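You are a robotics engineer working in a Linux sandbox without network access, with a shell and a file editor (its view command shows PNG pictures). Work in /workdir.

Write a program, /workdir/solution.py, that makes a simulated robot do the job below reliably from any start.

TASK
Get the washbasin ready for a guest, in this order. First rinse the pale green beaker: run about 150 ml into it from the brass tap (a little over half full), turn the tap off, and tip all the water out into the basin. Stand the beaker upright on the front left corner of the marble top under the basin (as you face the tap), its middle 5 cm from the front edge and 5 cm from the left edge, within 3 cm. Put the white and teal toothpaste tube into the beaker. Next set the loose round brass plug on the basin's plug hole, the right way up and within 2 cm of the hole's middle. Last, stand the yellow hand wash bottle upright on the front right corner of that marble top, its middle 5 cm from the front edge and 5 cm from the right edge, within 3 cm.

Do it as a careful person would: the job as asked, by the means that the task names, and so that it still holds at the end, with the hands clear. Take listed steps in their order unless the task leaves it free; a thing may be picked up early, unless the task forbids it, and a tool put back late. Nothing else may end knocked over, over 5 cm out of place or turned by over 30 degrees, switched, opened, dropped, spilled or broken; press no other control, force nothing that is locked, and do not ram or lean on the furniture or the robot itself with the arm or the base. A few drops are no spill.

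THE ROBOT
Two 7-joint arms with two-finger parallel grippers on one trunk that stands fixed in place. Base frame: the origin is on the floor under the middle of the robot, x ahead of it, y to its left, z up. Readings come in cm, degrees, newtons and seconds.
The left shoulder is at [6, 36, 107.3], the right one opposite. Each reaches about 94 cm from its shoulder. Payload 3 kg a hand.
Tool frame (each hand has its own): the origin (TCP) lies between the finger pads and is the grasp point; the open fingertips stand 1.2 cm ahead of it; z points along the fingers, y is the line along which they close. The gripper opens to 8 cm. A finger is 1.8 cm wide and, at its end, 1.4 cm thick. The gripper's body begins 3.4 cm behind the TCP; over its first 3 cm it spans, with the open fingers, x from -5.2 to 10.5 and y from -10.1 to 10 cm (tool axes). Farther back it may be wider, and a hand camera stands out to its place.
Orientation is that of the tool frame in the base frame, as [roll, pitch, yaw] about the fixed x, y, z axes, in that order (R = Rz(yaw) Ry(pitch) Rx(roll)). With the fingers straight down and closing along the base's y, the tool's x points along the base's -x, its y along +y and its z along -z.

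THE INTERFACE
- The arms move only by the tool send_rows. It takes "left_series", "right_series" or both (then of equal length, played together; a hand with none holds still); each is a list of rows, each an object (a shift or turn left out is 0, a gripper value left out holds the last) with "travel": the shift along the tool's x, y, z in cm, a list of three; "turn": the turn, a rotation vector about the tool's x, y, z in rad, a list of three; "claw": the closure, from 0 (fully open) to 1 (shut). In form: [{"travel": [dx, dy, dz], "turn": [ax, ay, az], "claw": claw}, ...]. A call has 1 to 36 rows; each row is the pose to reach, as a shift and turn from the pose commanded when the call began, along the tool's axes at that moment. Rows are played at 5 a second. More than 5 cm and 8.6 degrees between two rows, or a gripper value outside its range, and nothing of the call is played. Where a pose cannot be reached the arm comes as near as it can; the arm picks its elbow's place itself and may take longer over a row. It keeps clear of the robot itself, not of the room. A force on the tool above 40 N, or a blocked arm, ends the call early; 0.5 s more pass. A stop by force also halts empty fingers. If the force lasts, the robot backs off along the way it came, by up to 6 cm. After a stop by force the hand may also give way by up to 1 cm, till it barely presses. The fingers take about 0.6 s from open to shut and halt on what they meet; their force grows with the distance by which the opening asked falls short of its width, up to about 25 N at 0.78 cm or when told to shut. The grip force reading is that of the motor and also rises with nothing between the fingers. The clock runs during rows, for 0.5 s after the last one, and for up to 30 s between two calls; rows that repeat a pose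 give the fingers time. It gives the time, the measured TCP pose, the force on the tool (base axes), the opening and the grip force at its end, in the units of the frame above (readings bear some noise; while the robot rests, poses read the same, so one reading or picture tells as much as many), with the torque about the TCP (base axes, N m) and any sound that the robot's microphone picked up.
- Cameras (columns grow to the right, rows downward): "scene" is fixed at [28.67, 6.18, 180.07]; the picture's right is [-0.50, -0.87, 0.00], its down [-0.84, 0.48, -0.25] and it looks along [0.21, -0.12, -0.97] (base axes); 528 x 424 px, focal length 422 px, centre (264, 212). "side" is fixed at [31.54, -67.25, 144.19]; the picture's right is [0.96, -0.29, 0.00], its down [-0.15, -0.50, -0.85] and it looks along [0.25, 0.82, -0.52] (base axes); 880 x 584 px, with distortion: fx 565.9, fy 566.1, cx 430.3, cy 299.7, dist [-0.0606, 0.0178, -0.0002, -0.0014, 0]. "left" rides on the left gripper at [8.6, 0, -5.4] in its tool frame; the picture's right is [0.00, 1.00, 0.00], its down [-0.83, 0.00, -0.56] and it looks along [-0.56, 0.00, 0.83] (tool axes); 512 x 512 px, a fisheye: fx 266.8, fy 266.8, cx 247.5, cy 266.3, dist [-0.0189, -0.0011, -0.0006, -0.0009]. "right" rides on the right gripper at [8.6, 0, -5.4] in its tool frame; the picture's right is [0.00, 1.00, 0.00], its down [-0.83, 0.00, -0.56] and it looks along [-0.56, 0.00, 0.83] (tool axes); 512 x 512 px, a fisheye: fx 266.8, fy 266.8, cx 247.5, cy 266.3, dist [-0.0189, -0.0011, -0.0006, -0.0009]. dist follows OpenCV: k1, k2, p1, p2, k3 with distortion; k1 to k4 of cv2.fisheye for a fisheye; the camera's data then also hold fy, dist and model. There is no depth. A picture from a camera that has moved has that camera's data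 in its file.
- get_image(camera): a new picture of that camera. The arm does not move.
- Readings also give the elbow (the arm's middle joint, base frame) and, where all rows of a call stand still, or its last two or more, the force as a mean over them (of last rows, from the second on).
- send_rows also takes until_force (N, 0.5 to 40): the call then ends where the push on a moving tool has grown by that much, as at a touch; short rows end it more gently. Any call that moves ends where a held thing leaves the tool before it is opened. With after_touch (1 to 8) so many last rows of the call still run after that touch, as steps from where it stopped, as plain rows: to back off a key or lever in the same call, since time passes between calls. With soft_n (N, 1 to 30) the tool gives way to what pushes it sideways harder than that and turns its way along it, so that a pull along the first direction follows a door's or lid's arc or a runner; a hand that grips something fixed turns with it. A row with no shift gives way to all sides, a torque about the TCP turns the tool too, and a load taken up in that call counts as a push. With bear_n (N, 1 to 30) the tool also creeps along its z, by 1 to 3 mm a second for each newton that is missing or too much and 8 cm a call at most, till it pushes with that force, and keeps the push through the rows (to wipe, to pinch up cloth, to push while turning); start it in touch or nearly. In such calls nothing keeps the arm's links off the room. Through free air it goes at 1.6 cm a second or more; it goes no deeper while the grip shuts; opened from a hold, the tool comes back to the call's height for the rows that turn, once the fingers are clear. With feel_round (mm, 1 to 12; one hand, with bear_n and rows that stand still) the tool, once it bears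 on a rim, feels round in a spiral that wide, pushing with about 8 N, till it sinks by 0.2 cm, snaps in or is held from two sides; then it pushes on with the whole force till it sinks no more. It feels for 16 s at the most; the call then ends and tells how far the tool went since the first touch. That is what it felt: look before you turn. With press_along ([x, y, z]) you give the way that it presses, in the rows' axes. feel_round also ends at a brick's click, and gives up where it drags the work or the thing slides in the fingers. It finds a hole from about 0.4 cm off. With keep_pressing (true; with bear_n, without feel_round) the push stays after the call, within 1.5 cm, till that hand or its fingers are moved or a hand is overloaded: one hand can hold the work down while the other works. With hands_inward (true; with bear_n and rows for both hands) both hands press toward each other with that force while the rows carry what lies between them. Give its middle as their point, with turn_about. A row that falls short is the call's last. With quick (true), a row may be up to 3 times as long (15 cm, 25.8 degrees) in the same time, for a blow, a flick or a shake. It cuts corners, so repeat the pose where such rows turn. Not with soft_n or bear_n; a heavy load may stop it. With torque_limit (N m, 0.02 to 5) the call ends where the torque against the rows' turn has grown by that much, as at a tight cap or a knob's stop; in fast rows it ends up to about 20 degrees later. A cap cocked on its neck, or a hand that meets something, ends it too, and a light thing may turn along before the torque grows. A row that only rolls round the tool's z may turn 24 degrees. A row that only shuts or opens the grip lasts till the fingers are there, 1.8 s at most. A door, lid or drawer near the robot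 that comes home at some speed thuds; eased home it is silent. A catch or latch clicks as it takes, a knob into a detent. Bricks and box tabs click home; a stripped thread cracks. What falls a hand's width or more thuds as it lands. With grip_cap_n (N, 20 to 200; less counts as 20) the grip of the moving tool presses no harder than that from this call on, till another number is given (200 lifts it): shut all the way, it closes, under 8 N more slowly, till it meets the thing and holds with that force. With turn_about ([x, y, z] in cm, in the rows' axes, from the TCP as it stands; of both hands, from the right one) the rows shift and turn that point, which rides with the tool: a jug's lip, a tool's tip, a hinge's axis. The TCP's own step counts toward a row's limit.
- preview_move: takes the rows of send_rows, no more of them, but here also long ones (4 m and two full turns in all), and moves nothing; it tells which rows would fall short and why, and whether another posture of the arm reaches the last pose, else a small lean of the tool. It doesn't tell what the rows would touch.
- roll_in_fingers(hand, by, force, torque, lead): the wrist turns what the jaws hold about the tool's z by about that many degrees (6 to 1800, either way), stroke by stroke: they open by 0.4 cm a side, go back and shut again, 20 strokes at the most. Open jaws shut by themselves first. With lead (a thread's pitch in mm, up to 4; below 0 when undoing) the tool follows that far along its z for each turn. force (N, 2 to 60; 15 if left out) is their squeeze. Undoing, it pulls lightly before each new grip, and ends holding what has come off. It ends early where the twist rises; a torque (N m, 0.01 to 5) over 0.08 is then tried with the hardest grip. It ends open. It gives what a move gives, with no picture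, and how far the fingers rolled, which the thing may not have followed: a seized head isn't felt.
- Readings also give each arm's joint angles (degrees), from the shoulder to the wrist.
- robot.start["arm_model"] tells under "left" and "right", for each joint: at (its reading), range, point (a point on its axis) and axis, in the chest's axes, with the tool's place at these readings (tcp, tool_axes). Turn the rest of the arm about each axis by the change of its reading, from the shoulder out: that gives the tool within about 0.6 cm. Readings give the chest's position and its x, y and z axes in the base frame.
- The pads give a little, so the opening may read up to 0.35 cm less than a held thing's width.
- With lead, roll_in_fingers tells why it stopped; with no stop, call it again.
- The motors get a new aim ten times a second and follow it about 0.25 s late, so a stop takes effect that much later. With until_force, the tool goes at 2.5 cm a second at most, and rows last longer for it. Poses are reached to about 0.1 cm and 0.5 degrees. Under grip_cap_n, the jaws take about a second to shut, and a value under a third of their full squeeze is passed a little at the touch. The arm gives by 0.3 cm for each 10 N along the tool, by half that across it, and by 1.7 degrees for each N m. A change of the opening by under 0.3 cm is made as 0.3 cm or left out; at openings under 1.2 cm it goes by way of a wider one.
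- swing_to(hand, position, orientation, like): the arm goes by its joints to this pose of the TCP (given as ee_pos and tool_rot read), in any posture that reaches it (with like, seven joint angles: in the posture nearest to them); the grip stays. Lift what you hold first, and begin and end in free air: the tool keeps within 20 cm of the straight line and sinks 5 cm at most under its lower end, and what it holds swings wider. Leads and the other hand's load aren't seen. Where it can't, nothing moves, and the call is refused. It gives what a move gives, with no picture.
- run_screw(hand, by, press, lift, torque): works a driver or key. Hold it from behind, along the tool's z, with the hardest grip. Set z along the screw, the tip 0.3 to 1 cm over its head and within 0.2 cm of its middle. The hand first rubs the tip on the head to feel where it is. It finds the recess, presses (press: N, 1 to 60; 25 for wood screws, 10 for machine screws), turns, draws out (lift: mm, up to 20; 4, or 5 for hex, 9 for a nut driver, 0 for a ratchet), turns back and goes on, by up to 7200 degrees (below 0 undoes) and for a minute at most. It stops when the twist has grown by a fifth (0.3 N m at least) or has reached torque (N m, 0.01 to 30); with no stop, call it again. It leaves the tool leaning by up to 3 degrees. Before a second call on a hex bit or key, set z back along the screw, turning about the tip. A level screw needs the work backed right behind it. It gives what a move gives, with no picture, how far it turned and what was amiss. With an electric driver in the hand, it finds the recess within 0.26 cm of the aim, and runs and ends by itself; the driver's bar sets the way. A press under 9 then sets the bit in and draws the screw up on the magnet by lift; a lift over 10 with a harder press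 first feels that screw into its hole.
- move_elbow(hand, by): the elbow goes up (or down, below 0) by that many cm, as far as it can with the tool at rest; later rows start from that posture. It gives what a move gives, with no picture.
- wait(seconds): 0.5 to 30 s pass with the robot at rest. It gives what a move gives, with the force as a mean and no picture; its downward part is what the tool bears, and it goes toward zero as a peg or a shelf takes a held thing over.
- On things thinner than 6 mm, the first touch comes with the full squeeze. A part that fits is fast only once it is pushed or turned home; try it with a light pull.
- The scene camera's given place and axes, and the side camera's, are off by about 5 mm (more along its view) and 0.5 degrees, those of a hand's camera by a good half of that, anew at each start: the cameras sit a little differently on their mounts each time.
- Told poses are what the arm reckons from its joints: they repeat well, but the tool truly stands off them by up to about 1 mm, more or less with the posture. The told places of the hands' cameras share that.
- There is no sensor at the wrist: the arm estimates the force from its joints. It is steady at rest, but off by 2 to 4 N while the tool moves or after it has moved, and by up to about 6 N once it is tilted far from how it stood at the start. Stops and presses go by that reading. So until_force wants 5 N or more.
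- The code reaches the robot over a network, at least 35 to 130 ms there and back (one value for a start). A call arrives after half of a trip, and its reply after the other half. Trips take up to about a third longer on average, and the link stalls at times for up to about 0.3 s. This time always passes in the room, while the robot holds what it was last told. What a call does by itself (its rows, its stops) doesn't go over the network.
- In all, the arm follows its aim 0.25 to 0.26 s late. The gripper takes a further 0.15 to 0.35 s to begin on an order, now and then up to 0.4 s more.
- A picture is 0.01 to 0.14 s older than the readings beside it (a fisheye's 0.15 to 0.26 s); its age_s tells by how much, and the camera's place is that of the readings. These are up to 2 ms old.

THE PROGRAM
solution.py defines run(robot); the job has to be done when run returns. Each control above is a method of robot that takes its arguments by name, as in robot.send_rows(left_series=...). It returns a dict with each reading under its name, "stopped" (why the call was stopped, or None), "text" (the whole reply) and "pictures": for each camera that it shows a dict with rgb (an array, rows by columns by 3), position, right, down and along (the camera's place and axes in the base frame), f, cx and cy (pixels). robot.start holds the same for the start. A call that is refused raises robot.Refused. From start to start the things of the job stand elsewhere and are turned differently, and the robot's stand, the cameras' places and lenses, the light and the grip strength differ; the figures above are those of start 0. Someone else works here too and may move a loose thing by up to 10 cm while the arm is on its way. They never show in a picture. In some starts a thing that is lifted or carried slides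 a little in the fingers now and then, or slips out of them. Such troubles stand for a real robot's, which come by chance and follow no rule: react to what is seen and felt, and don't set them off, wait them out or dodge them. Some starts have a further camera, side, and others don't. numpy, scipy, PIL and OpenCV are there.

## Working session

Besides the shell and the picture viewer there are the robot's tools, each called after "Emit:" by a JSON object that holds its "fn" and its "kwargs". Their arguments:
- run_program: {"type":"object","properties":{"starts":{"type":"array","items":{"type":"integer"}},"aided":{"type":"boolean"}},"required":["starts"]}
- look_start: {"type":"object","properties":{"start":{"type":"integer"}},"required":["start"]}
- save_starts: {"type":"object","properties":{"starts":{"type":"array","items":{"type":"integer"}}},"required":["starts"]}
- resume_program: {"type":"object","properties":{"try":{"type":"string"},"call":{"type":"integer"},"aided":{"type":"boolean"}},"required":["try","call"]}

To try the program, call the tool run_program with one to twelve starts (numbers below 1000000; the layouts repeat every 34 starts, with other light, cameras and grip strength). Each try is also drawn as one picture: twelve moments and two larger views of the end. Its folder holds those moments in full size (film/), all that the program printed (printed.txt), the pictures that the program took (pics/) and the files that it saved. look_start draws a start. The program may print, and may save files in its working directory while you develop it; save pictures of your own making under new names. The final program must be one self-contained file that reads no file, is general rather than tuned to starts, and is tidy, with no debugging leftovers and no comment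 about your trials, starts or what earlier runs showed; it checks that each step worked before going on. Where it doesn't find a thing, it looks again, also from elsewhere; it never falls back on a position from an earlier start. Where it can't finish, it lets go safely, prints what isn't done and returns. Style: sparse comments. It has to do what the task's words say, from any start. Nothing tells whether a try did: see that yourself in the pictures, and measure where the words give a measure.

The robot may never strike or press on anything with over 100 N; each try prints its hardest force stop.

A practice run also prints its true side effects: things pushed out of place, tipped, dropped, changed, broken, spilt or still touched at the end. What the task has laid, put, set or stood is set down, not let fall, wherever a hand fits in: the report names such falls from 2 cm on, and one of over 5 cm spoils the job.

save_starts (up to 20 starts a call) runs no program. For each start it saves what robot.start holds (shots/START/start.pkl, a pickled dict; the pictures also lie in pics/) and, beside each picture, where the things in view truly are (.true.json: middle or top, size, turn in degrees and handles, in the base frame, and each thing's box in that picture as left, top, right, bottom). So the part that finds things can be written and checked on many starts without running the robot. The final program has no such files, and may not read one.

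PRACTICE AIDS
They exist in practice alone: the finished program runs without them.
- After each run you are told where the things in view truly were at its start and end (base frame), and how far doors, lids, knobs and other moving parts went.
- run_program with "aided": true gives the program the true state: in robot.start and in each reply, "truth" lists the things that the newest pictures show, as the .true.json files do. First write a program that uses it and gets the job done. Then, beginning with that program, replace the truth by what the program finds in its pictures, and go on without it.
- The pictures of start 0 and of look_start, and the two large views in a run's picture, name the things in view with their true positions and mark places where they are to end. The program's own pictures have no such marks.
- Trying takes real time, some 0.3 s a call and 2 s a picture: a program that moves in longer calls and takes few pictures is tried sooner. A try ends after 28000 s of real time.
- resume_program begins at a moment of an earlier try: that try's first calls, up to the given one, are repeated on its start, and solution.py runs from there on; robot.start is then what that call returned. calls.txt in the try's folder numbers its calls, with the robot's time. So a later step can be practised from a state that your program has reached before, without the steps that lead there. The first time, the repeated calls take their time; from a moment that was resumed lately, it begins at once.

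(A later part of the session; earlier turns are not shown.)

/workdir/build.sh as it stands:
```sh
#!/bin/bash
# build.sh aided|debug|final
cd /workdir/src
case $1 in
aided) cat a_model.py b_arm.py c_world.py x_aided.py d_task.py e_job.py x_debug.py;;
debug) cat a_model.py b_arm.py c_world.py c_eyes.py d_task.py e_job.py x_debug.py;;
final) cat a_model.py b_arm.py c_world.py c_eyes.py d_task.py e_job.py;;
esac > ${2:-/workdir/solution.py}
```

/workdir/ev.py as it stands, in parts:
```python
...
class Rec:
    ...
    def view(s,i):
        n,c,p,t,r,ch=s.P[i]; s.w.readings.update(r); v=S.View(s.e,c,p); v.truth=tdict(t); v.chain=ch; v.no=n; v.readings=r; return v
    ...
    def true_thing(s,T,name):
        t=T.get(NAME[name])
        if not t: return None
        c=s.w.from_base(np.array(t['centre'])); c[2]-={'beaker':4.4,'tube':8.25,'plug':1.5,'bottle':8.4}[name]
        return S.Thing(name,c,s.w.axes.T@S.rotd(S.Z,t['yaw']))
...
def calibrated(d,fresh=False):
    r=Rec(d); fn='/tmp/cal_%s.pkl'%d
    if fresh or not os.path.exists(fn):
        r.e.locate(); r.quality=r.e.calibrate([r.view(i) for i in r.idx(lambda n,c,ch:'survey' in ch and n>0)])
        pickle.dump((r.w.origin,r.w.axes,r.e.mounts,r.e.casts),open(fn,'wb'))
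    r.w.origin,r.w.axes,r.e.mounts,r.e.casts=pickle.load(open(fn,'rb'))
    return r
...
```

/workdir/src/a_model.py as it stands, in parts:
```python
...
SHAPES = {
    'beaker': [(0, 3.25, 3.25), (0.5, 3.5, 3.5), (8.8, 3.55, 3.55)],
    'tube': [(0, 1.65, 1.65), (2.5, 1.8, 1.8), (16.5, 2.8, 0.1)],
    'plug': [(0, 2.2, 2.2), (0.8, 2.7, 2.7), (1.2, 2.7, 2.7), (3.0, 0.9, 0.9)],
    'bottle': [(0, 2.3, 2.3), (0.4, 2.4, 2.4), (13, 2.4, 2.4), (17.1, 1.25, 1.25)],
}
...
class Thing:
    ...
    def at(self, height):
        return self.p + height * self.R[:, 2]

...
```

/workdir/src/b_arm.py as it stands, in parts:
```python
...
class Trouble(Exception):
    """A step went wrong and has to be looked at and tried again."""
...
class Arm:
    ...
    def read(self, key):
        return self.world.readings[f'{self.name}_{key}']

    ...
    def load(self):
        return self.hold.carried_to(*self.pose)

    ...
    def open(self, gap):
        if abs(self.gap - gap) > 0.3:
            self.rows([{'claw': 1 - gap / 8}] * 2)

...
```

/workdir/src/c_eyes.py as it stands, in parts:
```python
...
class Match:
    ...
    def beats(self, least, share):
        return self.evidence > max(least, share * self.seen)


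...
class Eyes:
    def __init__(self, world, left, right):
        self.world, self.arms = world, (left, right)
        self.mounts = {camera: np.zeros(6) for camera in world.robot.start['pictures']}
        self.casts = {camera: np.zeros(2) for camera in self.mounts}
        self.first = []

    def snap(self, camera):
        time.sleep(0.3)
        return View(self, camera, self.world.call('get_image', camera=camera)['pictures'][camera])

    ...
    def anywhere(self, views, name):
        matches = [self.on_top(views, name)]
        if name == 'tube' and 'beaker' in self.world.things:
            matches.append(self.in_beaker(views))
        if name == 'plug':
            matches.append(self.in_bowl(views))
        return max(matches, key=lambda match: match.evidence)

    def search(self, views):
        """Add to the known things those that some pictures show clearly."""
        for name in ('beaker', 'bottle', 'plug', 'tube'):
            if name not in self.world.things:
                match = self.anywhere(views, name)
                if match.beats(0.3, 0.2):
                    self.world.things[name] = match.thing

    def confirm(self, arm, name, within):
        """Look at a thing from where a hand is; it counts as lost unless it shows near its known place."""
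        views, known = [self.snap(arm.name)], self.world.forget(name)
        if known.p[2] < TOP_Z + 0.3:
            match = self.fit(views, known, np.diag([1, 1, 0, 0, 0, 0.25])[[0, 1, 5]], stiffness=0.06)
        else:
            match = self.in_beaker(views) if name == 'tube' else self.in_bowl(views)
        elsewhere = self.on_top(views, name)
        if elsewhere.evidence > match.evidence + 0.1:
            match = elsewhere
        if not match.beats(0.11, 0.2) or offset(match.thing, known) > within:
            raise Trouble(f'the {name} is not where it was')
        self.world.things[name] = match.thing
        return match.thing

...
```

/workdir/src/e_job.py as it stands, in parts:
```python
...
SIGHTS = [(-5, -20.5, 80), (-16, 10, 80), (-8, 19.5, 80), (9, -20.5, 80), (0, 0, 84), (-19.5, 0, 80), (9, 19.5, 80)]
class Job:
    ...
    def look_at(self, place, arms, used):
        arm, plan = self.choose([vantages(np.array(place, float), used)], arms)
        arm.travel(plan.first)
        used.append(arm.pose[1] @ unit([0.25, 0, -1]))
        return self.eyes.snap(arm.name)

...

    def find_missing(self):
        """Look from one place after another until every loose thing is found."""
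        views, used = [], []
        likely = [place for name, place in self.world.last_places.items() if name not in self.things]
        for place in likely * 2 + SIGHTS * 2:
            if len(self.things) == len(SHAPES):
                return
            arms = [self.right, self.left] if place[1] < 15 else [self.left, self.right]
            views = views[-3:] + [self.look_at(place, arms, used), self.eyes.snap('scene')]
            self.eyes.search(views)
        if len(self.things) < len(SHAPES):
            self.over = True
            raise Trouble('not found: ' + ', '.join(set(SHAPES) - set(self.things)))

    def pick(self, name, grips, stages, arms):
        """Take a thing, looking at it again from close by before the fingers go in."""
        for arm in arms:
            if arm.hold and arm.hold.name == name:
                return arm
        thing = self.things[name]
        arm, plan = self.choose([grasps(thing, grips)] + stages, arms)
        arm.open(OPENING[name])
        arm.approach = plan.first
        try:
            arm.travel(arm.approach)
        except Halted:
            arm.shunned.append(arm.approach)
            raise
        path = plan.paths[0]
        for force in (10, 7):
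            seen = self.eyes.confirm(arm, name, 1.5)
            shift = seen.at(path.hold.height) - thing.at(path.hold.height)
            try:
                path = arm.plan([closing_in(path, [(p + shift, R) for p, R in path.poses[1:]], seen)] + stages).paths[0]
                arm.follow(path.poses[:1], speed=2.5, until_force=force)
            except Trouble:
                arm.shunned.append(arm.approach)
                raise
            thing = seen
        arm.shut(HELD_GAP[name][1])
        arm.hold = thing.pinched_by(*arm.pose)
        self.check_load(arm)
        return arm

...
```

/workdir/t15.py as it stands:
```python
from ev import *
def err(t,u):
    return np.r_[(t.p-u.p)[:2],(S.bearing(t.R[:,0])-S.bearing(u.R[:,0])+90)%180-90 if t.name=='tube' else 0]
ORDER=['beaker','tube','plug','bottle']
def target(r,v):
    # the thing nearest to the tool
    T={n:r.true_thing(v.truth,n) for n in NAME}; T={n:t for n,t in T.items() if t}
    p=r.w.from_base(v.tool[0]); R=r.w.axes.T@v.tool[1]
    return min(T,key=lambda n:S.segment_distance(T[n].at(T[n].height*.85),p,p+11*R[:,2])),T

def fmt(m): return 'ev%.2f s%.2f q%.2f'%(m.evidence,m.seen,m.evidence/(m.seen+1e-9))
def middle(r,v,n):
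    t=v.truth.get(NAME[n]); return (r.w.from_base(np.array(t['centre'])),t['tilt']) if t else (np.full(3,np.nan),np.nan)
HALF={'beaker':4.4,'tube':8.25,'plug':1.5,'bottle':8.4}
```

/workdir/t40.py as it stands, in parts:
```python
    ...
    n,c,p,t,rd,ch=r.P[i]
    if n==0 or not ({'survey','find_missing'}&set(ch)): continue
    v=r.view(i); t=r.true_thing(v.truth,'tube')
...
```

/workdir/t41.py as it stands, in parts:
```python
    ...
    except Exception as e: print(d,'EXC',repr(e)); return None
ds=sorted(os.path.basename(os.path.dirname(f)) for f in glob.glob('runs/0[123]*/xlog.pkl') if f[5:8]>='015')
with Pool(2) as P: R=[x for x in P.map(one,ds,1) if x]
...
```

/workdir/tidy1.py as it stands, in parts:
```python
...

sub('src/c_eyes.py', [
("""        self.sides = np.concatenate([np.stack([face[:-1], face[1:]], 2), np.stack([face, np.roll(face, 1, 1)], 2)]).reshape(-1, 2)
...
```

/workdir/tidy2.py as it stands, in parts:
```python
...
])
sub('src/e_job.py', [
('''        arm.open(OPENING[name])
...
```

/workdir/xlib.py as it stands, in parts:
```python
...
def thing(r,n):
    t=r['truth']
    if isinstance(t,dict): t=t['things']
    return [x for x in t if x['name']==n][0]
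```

```bash
cd /workdir && cat > t42.py <<'E'
import pickle,numpy as np
np.set_printoptions(precision=2,suppress=True,linewidth=200)
R=pickle.load(open('/tmp/t41.pkl','rb')); print(len(R))
def tot(pv,f=lambda c:True): 
    a=np.array([x[1:] for x in pv if f(x[0])]); return a[:,0].sum(),a[:,1].sum()
for name,f in (('all',lambda c:True),('no scene',lambda c:c!='scene'),('hands',lambda c:c in('left','right'))):
    T=np.array([tot(x[2],f) for x in R]); F=np.array([tot(x[3],f) for x in R])
    print(name,'true ev',np.sort(T[:,0])[:10],'q',np.sort(T[:,0]/(T[:,1]+1e-9))[:10])
    print(name,'false ev',np.sort(F[:,0])[::-1][:10],'q',np.sort(F[:,0]/(F[:,1]+1e-9))[::-1][:10])
for x in sorted(R,key=lambda x:tot(x[2])[0])[:14]: print(x[0],x[1],' '.join('%s %.2f/%.2f'%v for v in x[2]))
print()
for x in sorted(R,key=lambda x:-tot(x[3])[0])[:8]: print(x[0],x[4],' '.join('%s %.2f/%.2f'%v for v in x[3]))
print([ (x[0],x[1]) for x in R if np.hypot(*x[1][:2])>0.8 or abs(x[1][2])>12])
E
python3 t42.py; grep EXC /tmp/t41.txt | head
```

```text
87
all true ev [0.14 0.18 0.23 0.53 0.55 0.6  0.62 0.69 0.69 0.71] q [0.08 0.1  0.12 0.23 0.23 0.24 0.24 0.25 0.25 0.26]
all false ev [0.37 0.12 0.1  0.1  0.09 0.09 0.09 0.07 0.07 0.06] q [0.12 0.04 0.04 0.04 0.03 0.03 0.03 0.03 0.03 0.02]
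no scene true ev [0.17 0.22 0.22 0.5  0.55 0.57 0.58 0.59 0.6  0.64] q [0.12 0.15 0.24 0.3  0.3  0.31 0.32 0.32 0.33 0.34]
no scene false ev [0.39 0.23 0.22 0.21 0.17 0.17 0.15 0.15 0.14 0.14] q [0.14 0.11 0.1  0.1  0.1  0.1  0.09 0.08 0.08 0.07]
hands true ev [0.02 0.17 0.22 0.23 0.26 0.51 0.54 0.55 0.57 0.58] q [0.02 0.15 0.23 0.24 0.27 0.31 0.33 0.34 0.34 0.34]
hands false ev [0.22 0.19 0.18 0.17 0.17 0.16 0.15 0.14 0.13 0.13] q [0.11 0.1  0.1  0.09 0.09 0.09 0.08 0.08 0.08 0.08]
016_start155 [ 0.25 -0.04 -1.01] scene -0.03/0.65 side 0.00/0.00 right 0.11/0.52 right 0.00/0.00 left 0.06/0.61
017_start168 [0.11 0.07 0.02] scene -0.04/0.62 side 0.00/0.00 right 0.13/0.54 right 0.00/0.00 left 0.09/0.37
035_start235 [ 0.05 -0.22  1.39] scene 0.01/0.62 side 0.20/0.84 right -0.02/0.50 right 0.00/0.00 left 0.04/0.41
025_start188 [-0.03  0.07  0.07] scene 0.04/0.71 side 0.27/0.62 right 0.08/0.52 right 0.00/0.00 left 0.14/0.45
025_start189 [ 0.09  0.04 -1.34] scene -0.01/0.63 side 0.00/0.00 right 0.10/0.53 right 0.43/0.78 left 0.04/0.43
015_start144 [ 0.01  0.04 -1.07] scene 0.01/0.73 side 0.00/0.00 right 0.12/0.53 right 0.41/0.75 left 0.06/0.43
016_start153 [ 0.08  0.07 -2.2 ] scene -0.02/0.65 side 0.00/0.00 right 0.09/0.54 right 0.37/0.70 left 0.17/0.43
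017_start162 [ 0.05 -0.11 -0.65] scene 0.00/0.78 side 0.18/0.67 right 0.30/0.76 right 0.15/0.30 left 0.05/0.27
018_start160 [ 0.    0.03 -0.18] scene 0.14/0.70 side 0.00/0.00 right 0.10/0.53 right 0.35/0.68 left 0.10/0.43
016_start157 [-0.09  0.05 -0.04] scene -0.02/0.56 side -0.00/0.12 right 0.12/0.53 right 0.40/0.72 left 0.23/0.43
027_start160 [-0.01 -0.   -1.06] scene 0.13/0.70 side -0.00/0.04 right 0.11/0.53 right 0.37/0.70 left 0.12/0.43
027_start187 [ 0.14 -0.06  0.71] scene 0.03/0.66 side 0.00/0.00 right 0.10/0.53 right 0.39/0.72 left 0.21/0.44
017_start160 [-0.01  0.06 -1.13] scene 0.14/0.70 side -0.01/0.04 right 0.10/0.53 right 0.37/0.70 left 0.14/0.43
025_start187 [ 0.16 -0.09  0.76] scene 0.03/0.66 side 0.00/0.00 right 0.10/0.53 right 0.40/0.72 left 0.21/0.44

016_start156 [-17.51  -4.6   76.6 ] scene -0.01/0.43 side 0.29/0.74 right 0.25/0.73 right -0.11/0.95 left -0.04/0.31
016_start159 [-18.24  -1.98  76.6 ] scene -0.03/0.64 side 0.04/0.34 right 0.28/0.82 right -0.13/0.93 left -0.04/0.76
026_start199 [-17.43  -4.55  76.6 ] scene -0.02/0.42 side 0.03/0.24 right 0.25/0.73 right -0.11/0.95 left -0.04/0.30
031_start201 [-14.18 -22.66  76.6 ] scene -0.12/0.60 side 0.08/0.21 right -0.10/0.78 right 0.24/0.79 left 0.01/0.41
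026_start201 [-14.22 -22.7   76.6 ] scene -0.12/0.60 side 0.09/0.23 right -0.11/0.78 right 0.23/0.78 left 0.01/0.41
026_start193 [-12.62 -21.07  76.6 ] scene -0.08/0.60 side -0.01/0.04 right -0.06/0.86 right 0.24/0.80 left -0.00/0.04
028_start201 [-14.24 -22.72  76.6 ] scene -0.12/0.59 side 0.08/0.22 right -0.10/0.78 right 0.24/0.77 left -0.00/0.41
025_start179 [-18.21  -4.37  76.6 ] scene -0.05/0.36 side 0.00/0.00 right 0.28/0.76 right -0.09/0.94 left -0.06/0.50
[]
```

```bash
cd /workdir && grep -h "confirm tube" runs/0[123]*/log.txt | python3 -c "
import sys,re
R=[]
for l in sys.stdin:
    m=re.search(r'confirm tube ev(\S+) s(\S+) \[(.*?)\].*?err \[(.*?)\]',l)
    if not m: continue
    ev,s=float(m[1]),float(m[2]); p=[float(x) for x in m[3].split()]; e=[float(x) for x in m[4].split()]
    if abs(e[0])<.8 and abs(e[1])<.8: R.append((ev/(s+1e-9),ev,s,p[2]))
for z in (0,1):
    A=sorted(r for r in R if (r[3]>76.9)==z); print(z,len(A),[(round(a[0],2),a[1]) for a in A[:14]])
"
cat > t43.py <<'E'
# replay the recorded searches with the old and the new window
from t15 import *
from multiprocessing import Pool
def one(d):
    out=[]
    try:
        r=calibrated(d)
        idx=[i for i,x in enumerate(r.P) if x[0]>0 and 'find_missing' in x[5]]
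        groups=[]
        for i in idx:
            if groups and groups[-1][-1]==i-1: groups[-1].append(i)
            else: groups.append([i])
        for g in groups:
            V=[r.view(i) for i in g]; T={}
            for v in V:
                for n in NAME:
                    if NAME[n] in v.truth: T[n]=(r.true_thing(v.truth,n),middle(r,v,n))
            if 'tube' not in T: continue
            r.w.things.clear(); r.w.things.update({n:t[0] for n,t in T.items() if n!='tube'})
            for k in range(2,len(V)+1,2):
                new=[v for v in V[:k] if v.tool][-3:]+[V[k-1]]
                m=r.e.anywhere(new,'tube'); e=np.linalg.norm(m.thing.at(8.25)-T['tube'][1][0])
                out.append((d,g[0],k//2,len(V)//2,m.evidence,m.seen,e,m.thing.p[2]>76.9))
                print(*[round(x,2) if isinstance(x,float) else x for x in out[-1]],flush=True)
    except Exception as e: print(d,'EXC',repr(e))
    return out
ds=sorted(os.path.basename(os.path.dirname(f)) for f in glob.glob('runs/0[123]*/xlog.pkl') if f[5:8]>='015')
with Pool(2) as P: R=sum(P.map(one,ds,1),[])
pickle.dump(R,open('/tmp/t43.pkl','wb'))
E
time python3 t43.py > /tmp/t43.txt; wc -l /tmp/t43.txt
```

```text
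Shell command timed out.
Tool interaction exceeded 880.0 seconds.
```

```bash

```

```text
(no output)
```

```bash
cd /workdir; pgrep -af t43; wc -l /tmp/t43.txt; tail -3 /tmp/t43.txt; free -m; ls -t /tmp/bash_jobs.1000 | head -3
```

```text
191 /tmp/t43.txt
018_start165 41 1 3 0.36 0.95 0.66 True
017_start161 35 33 162 -0.05 0.57 87.58 False
018_start165 41 2 3 0.65 1.47 0.09 True
               total        used        free      shared  buff/cache   available
Mem:            3984         263        3812          13          67        3721
Swap:              0           0           0
600f11bf26c1
812aef10fd9c
92beebd1f31a
```

```bash
cd /workdir && cat /tmp/bash_jobs.1000/812aef10fd9c/stdout; sed -i 's/V=\[r.view(i) for i in g\]; T={}/V=[r.view(i) for i in g[:20]]; T={}/' t43.py && (setsid nohup python3 t43.py > /tmp/t43.txt 2>&1 &) ; sleep 1; echo started
```

```text
0 196 [(0.24, 0.13), (0.25, 0.14), (0.25, 0.14), (0.26, 0.15), (0.27, 0.15), (0.27, 0.15), (0.27, 0.15), (0.27, 0.15), (0.28, 0.15), (0.28, 0.15), (0.28, 0.16), (0.28, 0.15), (0.29, 0.16), (0.29, 0.16)]
1 75 [(0.31, 0.18), (0.31, 0.18), (0.4, 0.24), (0.41, 0.26), (0.41, 0.24), (0.41, 0.24), (0.41, 0.24), (0.42, 0.25), (0.42, 0.25), (0.43, 0.24), (0.43, 0.24), (0.43, 0.25), (0.43, 0.25), (0.43, 0.25)]
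started
```

```bash
cd /workdir && grep "confirm tube" runs/0[123]*/log.txt | python3 -c "
import sys,re
R=[]
for l in sys.stdin:
    m=re.search(r'confirm tube ev(\S+) s(\S+) \[(.*?)\].*?err \[(.*?)\].*top ev(\S+) s(\S+) \[(.*?)\] pic (\d+)',l)
    if not m: print('noerr',l[5:].strip()[:170]); continue
    ev,s=float(m[1]),float(m[2]); p=[float(x) for x in m[3].split()]; e=[float(x) for x in m[4].split()]
    if not(abs(e[0])<.8 and abs(e[1])<.8) and p[2]<76.9: print(l[5:].strip().replace('/log.txt:   confirm tube','')[:170])
    elif ev<0.155: print('   low',l[5:].strip().replace('/log.txt:   confirm tube','')[:170])
"; sed -n 57,80p src/d_task.py
```

```text
   low 015_start145 ev0.14 s0.55 [-16.6 -19.3  76.6] lean 0 err [0. 0. 0.] true tilt 0 | top ev0.14 s0.55 [-16.6 -19.3  76.6] pic 19
   low 016_start158 ev0.15 s0.53 [-16.4 -19.4  76.6] lean 0 err [0.1 0.  0. ] true tilt 0 | top ev0.15 s0.53 [-16.3 -19.4  76.6] pic 19
   low 017_start161 ev0.07 s0.35 [-16.   17.3  77.2] lean 12 err [13.6 16.7 84.2] true tilt 97 | top ev0.03 s0.21 [15.8 12.1 76.6] pic 23
   low 017_start162 ev0.15 s0.55 [-16.  -19.9  76.6] lean 0 err [-0.1  0.1  0. ] true tilt 0 | top ev0.15 s0.54 [-16.  -20.   76.6] pic 19
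   low 017_start164 ev0.15 s0.57 [-16.4 -19.3  76.6] lean 0 err [0.1 0.1 0. ] true tilt 0 | top ev0.15 s0.57 [-15.9 -19.2  76.6] pic 19
   low 018_start173 ev0.15 s0.54 [-16.2 -19.3  76.6] lean 0 err [ 0.2 -0.   0. ] true tilt 0 | top ev0.16 s0.55 [-16.  -19.3  76.6] pic 19
   low 018_start177 ev0.13 s0.54 [-16.3 -19.5  76.6] lean 0 err [ 0.3 -0.1  0. ] true tilt 0 | top ev0.15 s0.59 [-14.9 -21.1  76.6] pic 24
   low 025_start187 ev0.15 s0.55 [-16.3 -19.3  76.6] lean 0 err [0.2 0.  0. ] true tilt 0 | top ev0.15 s0.60 [-15.5 -21.   76.6] pic 19
   low 026_start202 ev0.15 s0.55 [-16.3 -19.3  76.6] lean 0 err [0.2 0.  0. ] true tilt 0 | top ev0.15 s0.55 [-16.3 -19.3  76.6] pic 19
   low 027_start187 ev0.15 s0.55 [-16.4 -19.3  76.6] lean 0 err [ 0.1 -0.   0. ] true tilt 0 | top ev0.16 s0.61 [-14.9 -20.9  76.6] pic 23
   low 027_start202 ev0.14 s0.55 [-16.3 -19.3  76.6] lean 0 err [0.2 0.1 0. ] true tilt 0 | top ev0.15 s0.59 [-15.2 -20.9  76.6] pic 19
   low 031_start201 ev0.15 s0.54 [-16.2 -19.3  76.6] lean 0 err [ 0.1 -0.1  0. ] true tilt 0 | top ev0.14 s0.54 [-16.1 -19.3  76.6] pic 33
    def stage(_):
        for head, awry, glance in heads:
            for tilt, height, cost in grips:
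                R, ahead = tool_axes(head, tilt, 180 * (tilt > 65)), heading(head)
                p = thing.at(height)
                way = [p - 10 * R[:, 2], p - 4 * R[:, 2]]
                if tilt > 65 or thing.name == 'beaker' and tilt > 25:
                    p, over = p - ahead * min(tilt / 100, 0.6), (thing.height + 1.7 - height) * Z
                    way = [p - 10 * ahead + over + 3.5 * Z, p - 5 * ahead + over]
                aside = rotd(Z, glance)
                poses = [(p + aside @ (way[0] - p), aside @ R), (way[1], R), (p, R)]
                yield Path(poses, OPENING[thing.name], None, thing.name, cost + awry, thing.seen_from(p, R))
    return stage


def closing_in(path, poses, thing):
    """Stage: the rest of a grasp, turned a little about the thing if that clears the basin better."""
    def stage(_):
        for angle in (0, -4, 4, -8, 8):
            turn = rotd(Z, angle)
            turned = [(thing.p + turn @ (p - thing.p), turn @ R) for p, R in poses]
            yield Path(turned, path.gap, None, thing.name, abs(angle) / 4, path.hold)
    return stage
```

```bash
cd /workdir && grep "confirm " runs/0[123]*/log.txt | grep -v "^runs/01[34]" | python3 -c "
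import sys,re,collections
low=collections.defaultdict(list)
for l in sys.stdin:
    m=re.search(r'confirm (\w+) ev(\S+) s(\S+) \[(.*?)\].*?err \[(.*?)\].*top ev(\S+) s(\S+) \[(.*?)\] pic (\d+)',l)
    if not m: print('noerr',l[5:].strip()[:170]); continue
    ev,s=float(m[2]),float(m[3]); e=[float(x) for x in m[5].split()]
    if not(abs(e[0])<1.3 and abs(e[1])<1.3): print(l[5:20].split('/')[0],m[1],ev,s,'q%.2f'%(ev/(s+1e-9)),e,'top',m[6],m[7])
    else: low[m[1]].append((ev,round(ev/(s+1e-9),2)))
for k,v in low.items(): print(k,len(v),sorted(v)[:6],sorted(v,key=lambda x:x[1])[:6])
"; wc -l /tmp/t43.txt
```

```text
015_start137 beaker -0.04 0.96 q-0.04 [4.9, 2.3, 0.0] top 0.41 0.81
015_start142 beaker 0.15 0.9 q0.17 [3.0, -0.3, 0.0] top 0.45 0.85
015_start143 plug -0.19 1.0 q-0.19 [7.2, -2.0, 0.0] top 0.54 1.00
016_start150 beaker -0.15 0.91 q-0.16 [5.3, 2.8, 0.0] top 0.41 0.78
016_start151 plug -0.18 1.0 q-0.18 [6.5, -3.9, 0.0] top 0.49 1.00
016_start153 beaker 0.06 0.98 q0.06 [-6.1, -1.4, 0.0] top 0.48 1.00
017_start161 tube 0.07 0.35 q0.20 [13.6, 16.7, 84.2] top 0.03 0.21
017_start186 beaker 0.2 0.96 q0.21 [-1.9, -2.2, -0.0] top 0.51 0.98
018_start161 plug 0.56 1.0 q0.56 [-4.6, -1.2, 0.0] top 0.56 1.00
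018_start175 beaker 0.12 0.92 q0.13 [-2.6, 0.5, 0.0] top 0.52 0.95
025_start185 plug -0.17 1.0 q-0.17 [8.1, -2.8, 0.0] top 0.47 1.00
027_start161 plug -0.18 1.0 q-0.18 [7.0, -1.9, 0.0] top 0.56 1.00
027_start187 beaker 0.13 0.93 q0.14 [-2.5, 0.3, 0.0] top 0.52 0.96
027_start194 plug -0.16 1.0 q-0.16 [8.5, -0.2, 0.0] top 0.49 1.00
028_start194 plug -0.16 1.0 q-0.16 [-6.3, 0.3, 0.0] top 0.54 1.00
028_start201 plug -0.17 1.0 q-0.17 [-5.6, 7.7, 0.0] top 0.55 1.00
beaker 411 [(0.27, 0.39), (0.28, 0.38), (0.28, 0.45), (0.28, 0.5), (0.28, 0.51), (0.28, 0.51)] [(0.3, 0.38), (0.28, 0.38), (0.3, 0.39), (0.29, 0.39), (0.27, 0.39), (0.29, 0.39)]
tube 279 [(0.13, 0.24), (0.14, 0.25), (0.14, 0.25), (0.15, 0.26), (0.15, 0.27), (0.15, 0.27)] [(0.13, 0.24), (0.14, 0.25), (0.14, 0.25), (0.15, 0.26), (0.15, 0.27), (0.15, 0.27)]
plug 289 [(0.43, 0.43), (0.45, 0.45), (0.45, 0.45), (0.45, 0.45), (0.45, 0.45), (0.45, 0.45)] [(0.43, 0.43), (0.45, 0.45), (0.45, 0.45), (0.45, 0.45), (0.45, 0.45), (0.45, 0.45)]
bottle 264 [(0.23, 0.27), (0.23, 0.27), (0.23, 0.27), (0.24, 0.28), (0.24, 0.28), (0.25, 0.3)] [(0.23, 0.27), (0.23, 0.27), (0.23, 0.27), (0.24, 0.28), (0.24, 0.28), (0.25, 0.3)]
1 /tmp/t43.txt
```

```bash
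cd /workdir && python3 - <<'E'
import re
p='src/c_eyes.py'; s=open(p).read()
s=s.replace('''        """Add to the known things those that some pictures show clearly."""
        for name in ('beaker', 'bottle', 'plug', 'tube'):
            if name not in self.world.things:
                match = self.anywhere(views, name)
                if match.beats(0.3, 0.2):
                    self.world.things[name] = match.thing
''','''        """Add to the known things those that some pictures show clearly; keep the places of those that show faintly."""
        self.hunches = []
        for name in ('beaker', 'bottle', 'plug', 'tube'):
            if name not in self.world.things:
                match = self.anywhere(views, name)
                if match.beats(0.3, 0.2):
                    self.world.things[name] = match.thing
                elif match.beats(0.05, 0):
                    self.hunches.append(match.thing.at(match.thing.height / 3))
''')
s=s.replace("        self.first = []\n","        self.first, self.hunches = [], []\n")
s=s.replace("match.beats(0.11, 0.2)","match.beats(0.09, 0.16)")
open(p,'w').write(s)
p='src/e_job.py'; s=open(p).read()
old=s[s.index("    def find_missing(self):"):s.index("    def pick(self")]
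new='''    def places_to_search(self):
        """Where missing things were last; then by turns where one shows faintly, and all round the basin."""
        yield from 2 * [place for name, place in self.world.last_places.items() if name not in self.things]
        for place in 2 * SIGHTS:
            yield from self.eyes.hunches[:1]
            yield place

    def find_missing(self):
        """Look from one place after another until every loose thing is found."""
        views, used = [], []
        for place in self.places_to_search():
            if len(self.things) == len(SHAPES):
                return
            arms = [self.right, self.left] if place[1] < 15 else [self.left, self.right]
            views = views[-2:] + [self.look_at(place, arms, used)]
            self.eyes.search(views + [self.eyes.snap('scene')])
        if len(self.things) < len(SHAPES):
            self.over = True
            raise Trouble('not found: ' + ', '.join(set(SHAPES) - set(self.things)))

'''
s=s.replace(old,new); open(p,'w').write(s)
E
awk 'length>120' src/c_eyes.py src/e_job.py; sleep 240; cat /tmp/t43.txt | wc -l; pgrep -af t43
```

```text
1
```

```bash
cd /workdir && cat /tmp/t43.txt; echo ---; free -m; grep -n "g\[:20\]" t43.py
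```

```text
bash: line 12: setsid: command not found
---
               total        used        free      shared  buff/cache   available
Mem:            3984         292        3764          13         103        3692
Swap:              0           0           0
14:            V=[r.view(i) for i in g[:20]]; T={}
```

```bash
cd /workdir && (timeout 3000 python3 t43.py > /tmp/t43.txt 2>&1 &) ; ./build.sh debug; sleep 20; cat /tmp/t43.txt
```

```text
015_start137 11 1 1 0.32 1.15 0.16 False
015_start136 35 1 3 0.27 0.76 0.26 True
015_start137 26 1 1 0.39 1.26 0.42 False
015_start136 35 2 3 0.88 1.73 0.25 True
015_start137 46 1 3 0.33 0.9 0.1 True
015_start136 35 3 3 0.83 1.69 0.23 True
015_start137 46 2 3 0.87 1.73 0.2 True
015_start138 35 1 3 0.3 0.93 0.09 True
015_start137 46 3 3 0.83 1.68 0.24 True
015_start138 35 2 3 0.45 1.29 0.21 True
015_start139 35 1 3 0.36 0.95 0.11 True
015_start138 35 3 3 0.63 1.5 0.2 True
015_start139 35 2 3 0.86 1.73 0.13 True
```

Emit:
{"fn": "run_program", "kwargs": {"starts": [235,155,168], "aided": true}}

```text
start 235: the program ran to its end; ended at 571 s after 244 calls; force stops 0; side effects: none; picture: runs/036_start235/film.png
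truly, at the start (base frame, cm): rinsing beaker middle [59.5, 23.2, 81.0], turned 0.0 degrees; basin middle [70.4, 4.4, 83.9], turned 0.0 degrees; vanity top middle [69.6, 3.9, 76.0], turned 0.0 degrees; toothpaste tube middle [54.0, -15.0, 84.8], turned 0.0 degrees; basin plug middle [51.6, -7.4, 78.1], turned 4.0 degrees; plug hole top [70.4, 4.4, 78.7], turned 0.0 degrees; hand wash bottle middle [83.3, -16.2, 85.0], turned 178.0 degrees; temperature knob middle [87.0, 12.3, 112.2], turned to 0.0 degrees (shut -45.0, open 45.0); tap lever middle [86.0, 12.3, 107.1], turned to 0.0 degrees (shut 0.0, open 48.0)
truly, at the end (base frame, cm): rinsing beaker middle [54.3, 22.3, 81.0], turned -1.0 degrees; basin middle [70.4, 4.4, 83.9], turned 0.0 degrees; vanity top middle [69.6, 3.9, 76.0], turned 0.0 degrees; toothpaste tube middle [54.3, 22.4, 85.3], turned 0.0 degrees; basin plug middle [70.4, 4.4, 80.2], turned 1.0 degrees; plug hole top [70.4, 4.4, 78.7], turned 0.0 degrees; hand wash bottle middle [54.3, -14.3, 85.0], turned 179.0 degrees; bottle cap middle [54.3, -14.3, 93.0], turned 179.0 degrees
truly, parts that move: temperature knob turns from -45 (shut) to 45 (open) degrees: 0 at the start, -0.2 to 0.9 on the way, 0.9 at the end; tap lever turns from 0 (shut) to 48 (open) degrees: 0 at the start, 0 to 9.8 on the way, 0 at the end; vanity drawer slides from 0 (shut) to 300 (open) mm: 0 at the start, 0 to 0 on the way, 0 at the end
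beaker is not where it was | right: row 6: held thing left tool; commanded po | plug is not in fingers

start 155: the program ran to its end; ended at 489 s after 216 calls; force stops 0; side effects: none; picture: runs/036_start155/film.png
truly, at the start (base frame, cm): rinsing beaker middle [45.7, 22.5, 81.0], turned 77.0 degrees; basin middle [60.4, 4.4, 83.9], turned 0.0 degrees; vanity top middle [59.6, 3.9, 76.0], turned 0.0 degrees; toothpaste tube middle [44.0, -15.0, 84.8], turned 0.0 degrees; basin plug middle [54.0, -16.0, 78.1], turned 0.0 degrees; plug hole top [60.4, 4.4, 78.7], turned 0.0 degrees; hand wash bottle middle [66.7, -16.3, 85.0], turned -174.0 degrees; temperature knob middle [77.0, 12.3, 112.2], turned to 0.0 degrees (shut -45.0, open 45.0); tap lever middle [76.0, 12.3, 107.1], turned to 0.0 degrees (shut 0.0, open 48.0); bottle cap middle [66.7, -16.3, 93.0], turned -174.0 degrees
truly, at the end (base frame, cm): rinsing beaker middle [44.3, 22.3, 81.0], turned 73.0 degrees; basin middle [60.4, 4.4, 83.9], turned 0.0 degrees; vanity top middle [59.6, 3.9, 76.0], turned 0.0 degrees; toothpaste tube middle [44.7, 22.0, 85.3], turned 2.0 degrees; basin plug middle [60.4, 4.5, 80.2], turned 13.0 degrees; plug hole top [60.4, 4.4, 78.7], turned 0.0 degrees; hand wash bottle middle [44.4, -14.4, 85.0], turned -174.0 degrees
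truly, parts that move: temperature knob turns from -45 (shut) to 45 (open) degrees: 0 at the start, -0.6 to 1.1 on the way, 1.1 at the end; tap lever turns from 0 (shut) to 48 (open) degrees: 0 at the start, 0 to 9.8 on the way, 0 at the end; vanity drawer slides from 0 (shut) to 300 (open) mm: 0 at the start, 0 to 0 on the way, 0 at the end

start 168: the program ran to its end; ended at 522 s after 226 calls; force stops 0; side effects: none; picture: runs/036_start168/film.png
truly, at the start (base frame, cm): rinsing beaker middle [54.8, 22.1, 81.0], turned 160.0 degrees; basin middle [70.4, 4.4, 83.9], turned 0.0 degrees; vanity top middle [69.6, 3.9, 76.0], turned 0.0 degrees; toothpaste tube middle [54.0, -15.0, 84.8], turned 0.0 degrees; basin plug middle [62.2, -15.1, 78.1], turned -4.0 degrees; plug hole top [70.4, 4.4, 78.7], turned 0.0 degrees; hand wash bottle middle [78.2, -15.8, 85.0], turned -93.0 degrees; bottle cap middle [78.2, -15.8, 93.0], turned -93.0 degrees; temperature knob middle [87.0, 12.3, 112.2], turned to 0.0 degrees (shut -45.0, open 45.0); tap lever middle [86.0, 12.3, 107.1], turned to 0.0 degrees (shut 0.0, open 48.0)
truly, at the end (base frame, cm): rinsing beaker middle [54.4, 22.4, 81.0], turned 159.0 degrees; basin middle [70.4, 4.4, 83.9], turned 0.0 degrees; vanity top middle [69.6, 3.9, 76.0], turned 0.0 degrees; toothpaste tube middle [54.5, 22.4, 85.3], turned -1.0 degrees; basin plug middle [70.4, 4.3, 80.2], turned -18.0 degrees; plug hole top [70.4, 4.4, 78.7], turned 0.0 degrees; hand wash bottle middle [54.2, -14.5, 85.0], turned -93.0 degrees; bottle cap middle [54.2, -14.5, 93.0], turned -93.0 degrees
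truly, parts that move: temperature knob turns from -45 (shut) to 45 (open) degrees: 0 at the start, -0.4 to 0.8 on the way, 0.8 at the end; tap lever turns from 0 (shut) to 48 (open) degrees: 0 at the start, 0 to 10.1 on the way, -0 at the end; vanity drawer slides from 0 (shut) to 300 (open) mm: 0 at the start, 0 to 0 on the way, 0 at the end
beaker is not where it was
```

```bash
cd /workdir && cp bak/final2.py solution.py; for s in 235 155 168; do echo == $s; grep -E "any|calib|confirm tube|^[A-Za-z]" runs/036_start$s/log.txt | cut -c1-150; done; wc -l /tmp/t43.txt; pgrep -f t43 | wc -l
```

```text
== 235
   calibrated 0.8522436336228282 [70.56  4.43  0.  ] -0.05710902011441175
   any beaker 5 ev1.31 s3.16 [-11.   18.8  76.6] lean 0 err [0.1 0.  0. ] true tilt 0
   any bottle 5 ev1.53 s3.30 [ 12.9 -20.8  76.6] lean 0 err [ 0.2 -0.2  0. ] true tilt 0
   any plug 5 ev1.59 s4.64 [-18.8 -11.7  76.6] lean 0 err [0.1 0.1 0. ] true tilt 0
   any tube 5 ev0.24 s2.37 [-16.5 -19.7  76.6] lean 0 err [ 0.  -0.2  0. ] true tilt 0
   any tube 2 ev0.20 s0.94 [-15.6 -21.8  76.6] lean 0 err [ 0.9 -2.3  0. ] true tilt 0
   any tube 3 ev0.65 s2.16 [-16.5 -19.4  76.6] lean 0 err [ 0.1 -0.   0. ] true tilt 0
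Trouble: the beaker is not where it was
   any beaker 2 ev0.45 s0.96 [-15.9  16.4  76.6] lean 0 err [0.1 0.1 0. ] true tilt 0
   confirm tube ev0.37 s0.74 [-16.4 -19.4  76.6] lean 0 err [0.1 0.  0. ] true tilt 0 | top ev0.37 s0.74 [-16.4 -19.4  76.6] pic 26
   confirm tube ev0.17 s0.55 [-16.4 -19.4  76.6] lean 0 err [0.1 0.  0. ] true tilt 0 | top ev0.17 s0.55 [-16.3 -19.4  76.6] pic 27
   confirm tube ev0.25 s0.58 [-14.7  17.2  77.2] lean 8 err [ 0.5 -0.3  0. ] true tilt 0 | top ev0.28 s0.54 [-16.1  18.1  76.6] pic 32
Trouble: the right arm stopped: stopped in row 6 (right hand): the held thing left the tool; the commanded pose is now the measured one
the plug is not in the fingers
   any plug 2 ev0.97 s2.00 [-17.  -13.8  76.6] lean 0 err [0. 0. 0.] true tilt 0
   any beaker 2 ev0.31 s1.04 [-15.9  18.   76.6] lean 0 err [0.3 0.1 0. ] true tilt 0
   any bottle 2 ev0.20 s0.86 [-16.3 -18.7  76.6] lean 0 err [-0.1  0.   0. ] true tilt 0
   any plug 2 ev0.92 s2.00 [-0.2  0.1 78.6] lean 5 err [-0.2  0.2 -0.1] true tilt 0
   any tube 2 ev0.28 s0.71 [-15.3  18.5  76.6] lean 0 err [ 1.   0.5 -0.5] true tilt 0
   any bottle 3 ev0.67 s1.86 [-16.2 -18.7  76.6] lean 0 err [0. 0. 0.] true tilt 0
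   any tube 3 ev0.59 s1.56 [-16.1  18.   77.1] lean 1 err [ 0.1 -0.   0. ] true tilt 0
== 155
   calibrated 0.8628133702409365 [60.49  4.4   0.  ] -0.0037012654396555754
   any beaker 5 ev1.34 s3.13 [-14.6  18.1  76.6] lean 0 err [ 0.2 -0.   0. ] true tilt 0
   any bottle 5 ev1.57 s3.24 [  6.2 -20.7  76.6] lean 0 err [ 0. -0.  0.] true tilt 0
   any plug 5 ev1.02 s2.02 [ -6.5 -20.4  76.6] lean 0 err [-0.1 -0.   0. ] true tilt 0
   any tube 5 ev0.14 s1.80 [-16.2 -19.4  76.6] lean 0 err [ 0.3 -0.   0. ] true tilt 0
   any tube 2 ev0.45 s1.55 [-16.6 -19.4  76.6] lean 0 err [-0.1  0.   0. ] true tilt 0
   confirm tube ev0.35 s0.73 [-16.5 -19.4  76.6] lean 0 err [0. 0. 0.] true tilt 0 | top ev0.34 s0.73 [-16.5 -19.4  76.6] pic 20
   confirm tube ev0.17 s0.54 [-16.4 -19.4  76.6] lean 0 err [ 0.1 -0.   0. ] true tilt 0 | top ev0.17 s0.56 [-16.  -19.4  76.6] pic 21
   confirm tube ev0.22 s0.54 [-16.3  16.9  77.1] lean 3 err [-0.3 -0.3  0. ] true tilt 0 | top ev0.22 s0.51 [-15.6  17.8  76.6] pic 27
   any beaker 2 ev0.52 s1.95 [-16.   17.8  76.6] lean 0 err [ 0.2 -0.1  0. ] true tilt 0
   any bottle 2 ev0.45 s1.51 [-16.2 -18.7  76.6] lean 0 err [-0.1  0.1  0. ] true tilt 0
   any plug 2 ev0.04 s0.11 [-16.1 -18.7  76.6] lean 0 err [-16.  -18.8  -2.1] true tilt 0
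   any tube 2 ev0.35 s1.01 [-15.8  17.7  77.1] lean 1 err [0.1 0.1 0. ] true tilt 0
   any plug 3 ev0.69 s1.50 [ 0.  -0.  78.5] lean 2 err [ 0.1 -0.1 -0.2] true tilt 0
== 168
   calibrated 0.848562420696004 [70.41  4.43  0.  ] 0.01792756618216202
   any beaker 5 ev1.25 s3.02 [-15.6  17.6  76.6] lean 0 err [-0. -0.  0.] true tilt 0
   any bottle 5 ev1.31 s3.18 [  7.8 -20.3  76.6] lean 0 err [ 0.1 -0.1  0. ] true tilt 0
   any plug 5 ev1.10 s2.86 [ -8.3 -19.8  76.6] lean 0 err [-0.  -0.3  0. ] true tilt 0
   any tube 5 ev0.17 s1.58 [-16.4 -19.3  76.6] lean 0 err [0.  0.1 0. ] true tilt 0
   any tube 2 ev0.22 s1.30 [-16.5 -19.3  76.6] lean 0 err [-0.1  0.2  0. ] true tilt 0
   any tube 3 ev0.71 s2.18 [-16.4 -19.4  76.6] lean 0 err [-0.   0.1  0. ] true tilt 0
Trouble: the beaker is not where it was
   any beaker 2 ev0.66 s1.51 [-16.2  14.8  76.6] lean 0 err [-0. -0.  0.] true tilt 0
   confirm tube ev0.33 s0.74 [-16.6 -19.4  76.6] lean 0 err [-0.2  0.   0. ] true tilt 0 | top ev0.33 s0.74 [-16.6 -19.4  76.6] pic 26
   confirm tube ev0.18 s0.55 [-16.6 -19.5  76.6] lean 0 err [-0.1 -0.1  0. ] true tilt 0 | top ev0.18 s0.55 [-16.6 -19.5  76.6] pic 27
   confirm tube ev0.25 s0.59 [-17.5  18.8  77.1] lean 7 err [-0.6  0.3  0. ] true tilt 0 | top ev0.24 s0.56 [-15.9  17.6  76.6] pic 32
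   any beaker 2 ev0.62 s1.73 [-15.8  18.2  76.6] lean 0 err [0.2 0.2 0. ] true tilt 0
   any bottle 2 ev0.14 s0.84 [-16.3 -18.8  76.6] lean 0 err [-0.1  0.1  0. ] true tilt 0
   any plug 2 ev0.84 s2.00 [ 0.3 -0.  78.6] lean 2 err [ 0.2  0.1 -0.1] true tilt 0
   any tube 2 ev0.33 s0.94 [-16.3  17.8  77.1] lean 1 err [-0.2 -0.   0. ] true tilt 0
   any bottle 3 ev0.48 s1.55 [-16.2 -18.8  76.6] lean 0 err [-0.   0.1  0. ] true tilt 0
341 /tmp/t43.txt
0
```

```bash
cd /workdir && tail -2 /tmp/t43.txt; grep EXC /tmp/t43.txt | head -3; python3 - <<'E'
R=[l.split() for l in open('/tmp/t43.txt') if 'EXC' not in l]
R=[(r[0],int(r[1]),int(r[2]),int(r[3]),float(r[4]),float(r[5]),float(r[6]),r[7]) for r in R if len(r)==8]
acc=[r for r in R if r[4]>max(.3,.2*r[5])]
print(len(R),len(acc),len({r[0] for r in R}))
for r in sorted(acc,key=lambda r:-r[6])[:8]: print('acc',r)
last={}
for r in R: last.setdefault(r[:2],[]).append(r)
for k,v in last.items():
    if not any(r in acc for r in v): print('never',[(r[4],r[5],r[6]) for r in v][:5],k,v[0][3])
E
ls /tmp/t43.pkl
```

```text
035_start235 9 9 10 0.53 2.06 0.2 False
035_start235 9 10 10 0.49 2.06 0.23 False
341 261 87
acc ('026_start201', 36, 2, 2, 0.49, 1.26, 1.33, 'True')
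acc ('016_start156', 35, 6, 6, 0.34, 0.95, 1.17, 'False')
acc ('017_start166', 40, 2, 3, 0.56, 1.64, 1.0, 'False')
acc ('025_start188', 36, 1, 3, 0.31, 0.62, 1.0, 'True')
acc ('016_start158', 35, 2, 3, 0.86, 1.74, 0.99, 'True')
acc ('026_start197', 36, 1, 2, 0.32, 0.92, 0.81, 'True')
acc ('017_start184', 35, 2, 3, 0.42, 1.36, 0.79, 'True')
acc ('026_start198', 36, 1, 1, 0.33, 0.87, 0.71, 'False')
never [(0.2, 0.82, 0.46)] ('015_start143', 31) 1
never [(0.27, 0.86, 0.41)] ('015_start143', 37) 1
never [(0.22, 0.71, 0.12)] ('016_start151', 26) 1
never [(0.05, 0.79, 0.24)] ('016_start150', 32) 1
never [(0.29, 0.81, 0.35)] ('016_start150', 38) 1
never [(0.05, 0.3, 24.91)] ('016_start153', 10) 1
never [(0.04, 0.18, 95.87), (0.05, 0.24, 97.07), (0.04, 0.06, 96.78), (0.03, 0.32, 96.98), (0.04, 0.37, 88.81)] ('017_start161', 35) 10
never [(0.09, 0.69, 0.07)] ('017_start162', 27) 1
never [(0.19, 0.77, 0.45)] ('018_start160', 33) 1
never [(0.3, 0.78, 0.12)] ('018_start161', 27) 1
never [(0.23, 1.11, 0.26)] ('018_start175', 11) 1
never [(0.28, 0.73, 0.11)] ('025_start185', 27) 1
never [(0.04, 0.35, 89.46), (0.01, 0.18, 87.1), (-0.0, 0.62, 102.62), (0.04, 0.35, 102.52), (-0.04, 0.57, 99.1)] ('026_start194', 26) 10
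never [(0.28, 0.97, 0.59), (0.26, 0.87, 0.2)] ('026_start203', 41) 2
never [(0.28, 0.78, 0.17)] ('027_start161', 27) 1
never [(0.25, 0.85, 1.61)] ('027_start172', 28) 1
never [(0.17, 0.74, 0.24)] ('027_start194', 32) 1
never [(0.19, 0.68, 0.17)] ('028_start194', 39) 1
never [(0.13, 0.62, 0.12)] ('028_start201', 28) 1
/tmp/t43.pkl
```

```bash
cd /workdir && ./build.sh final && cp solution.py bak/final3.py && rm -rf bak/src7 && cp -r src bak/src7 && diff bak/final2.py solution.py; python3 -m pyflakes solution.py 2>/dev/null; awk 'length>120' solution.py | wc -l
```

```text
926c926
<         self.first = []
---
>         self.first, self.hunches = [], []
1091c1091,1092
<         """Add to the known things those that some pictures show clearly."""
---
>         """Add to the known things those that some pictures show clearly; keep the places of those that show faintly."""
>         self.hunches = []
1096a1098,1099
>                 elif match.beats(0.05, 0):
>                     self.hunches.append(match.thing.at(match.thing.height / 3))
1108c1111
<         if not match.beats(0.11, 0.2) or offset(match.thing, known) > within:
---
>         if not match.beats(0.09, 0.16) or offset(match.thing, known) > within:
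1424a1428,1434
>     def places_to_search(self):
>         """Where missing things were last; then by turns where one shows faintly, and all round the basin."""
>         yield from 2 * [place for name, place in self.world.last_places.items() if name not in self.things]
>         for place in 2 * SIGHTS:
>             yield from self.eyes.hunches[:1]
>             yield place
> 
1428,1429c1438
<         likely = [place for name, place in self.world.last_places.items() if name not in self.things]
<         for place in likely * 2 + SIGHTS * 2:
---
>         for place in self.places_to_search():
1433,1434c1442,1443
<             views = views[-3:] + [self.look_at(place, arms, used), self.eyes.snap('scene')]
<             self.eyes.search(views)
---
>             views = views[-2:] + [self.look_at(place, arms, used)]
>             self.eyes.search(views + [self.eyes.snap('scene')])
0
```

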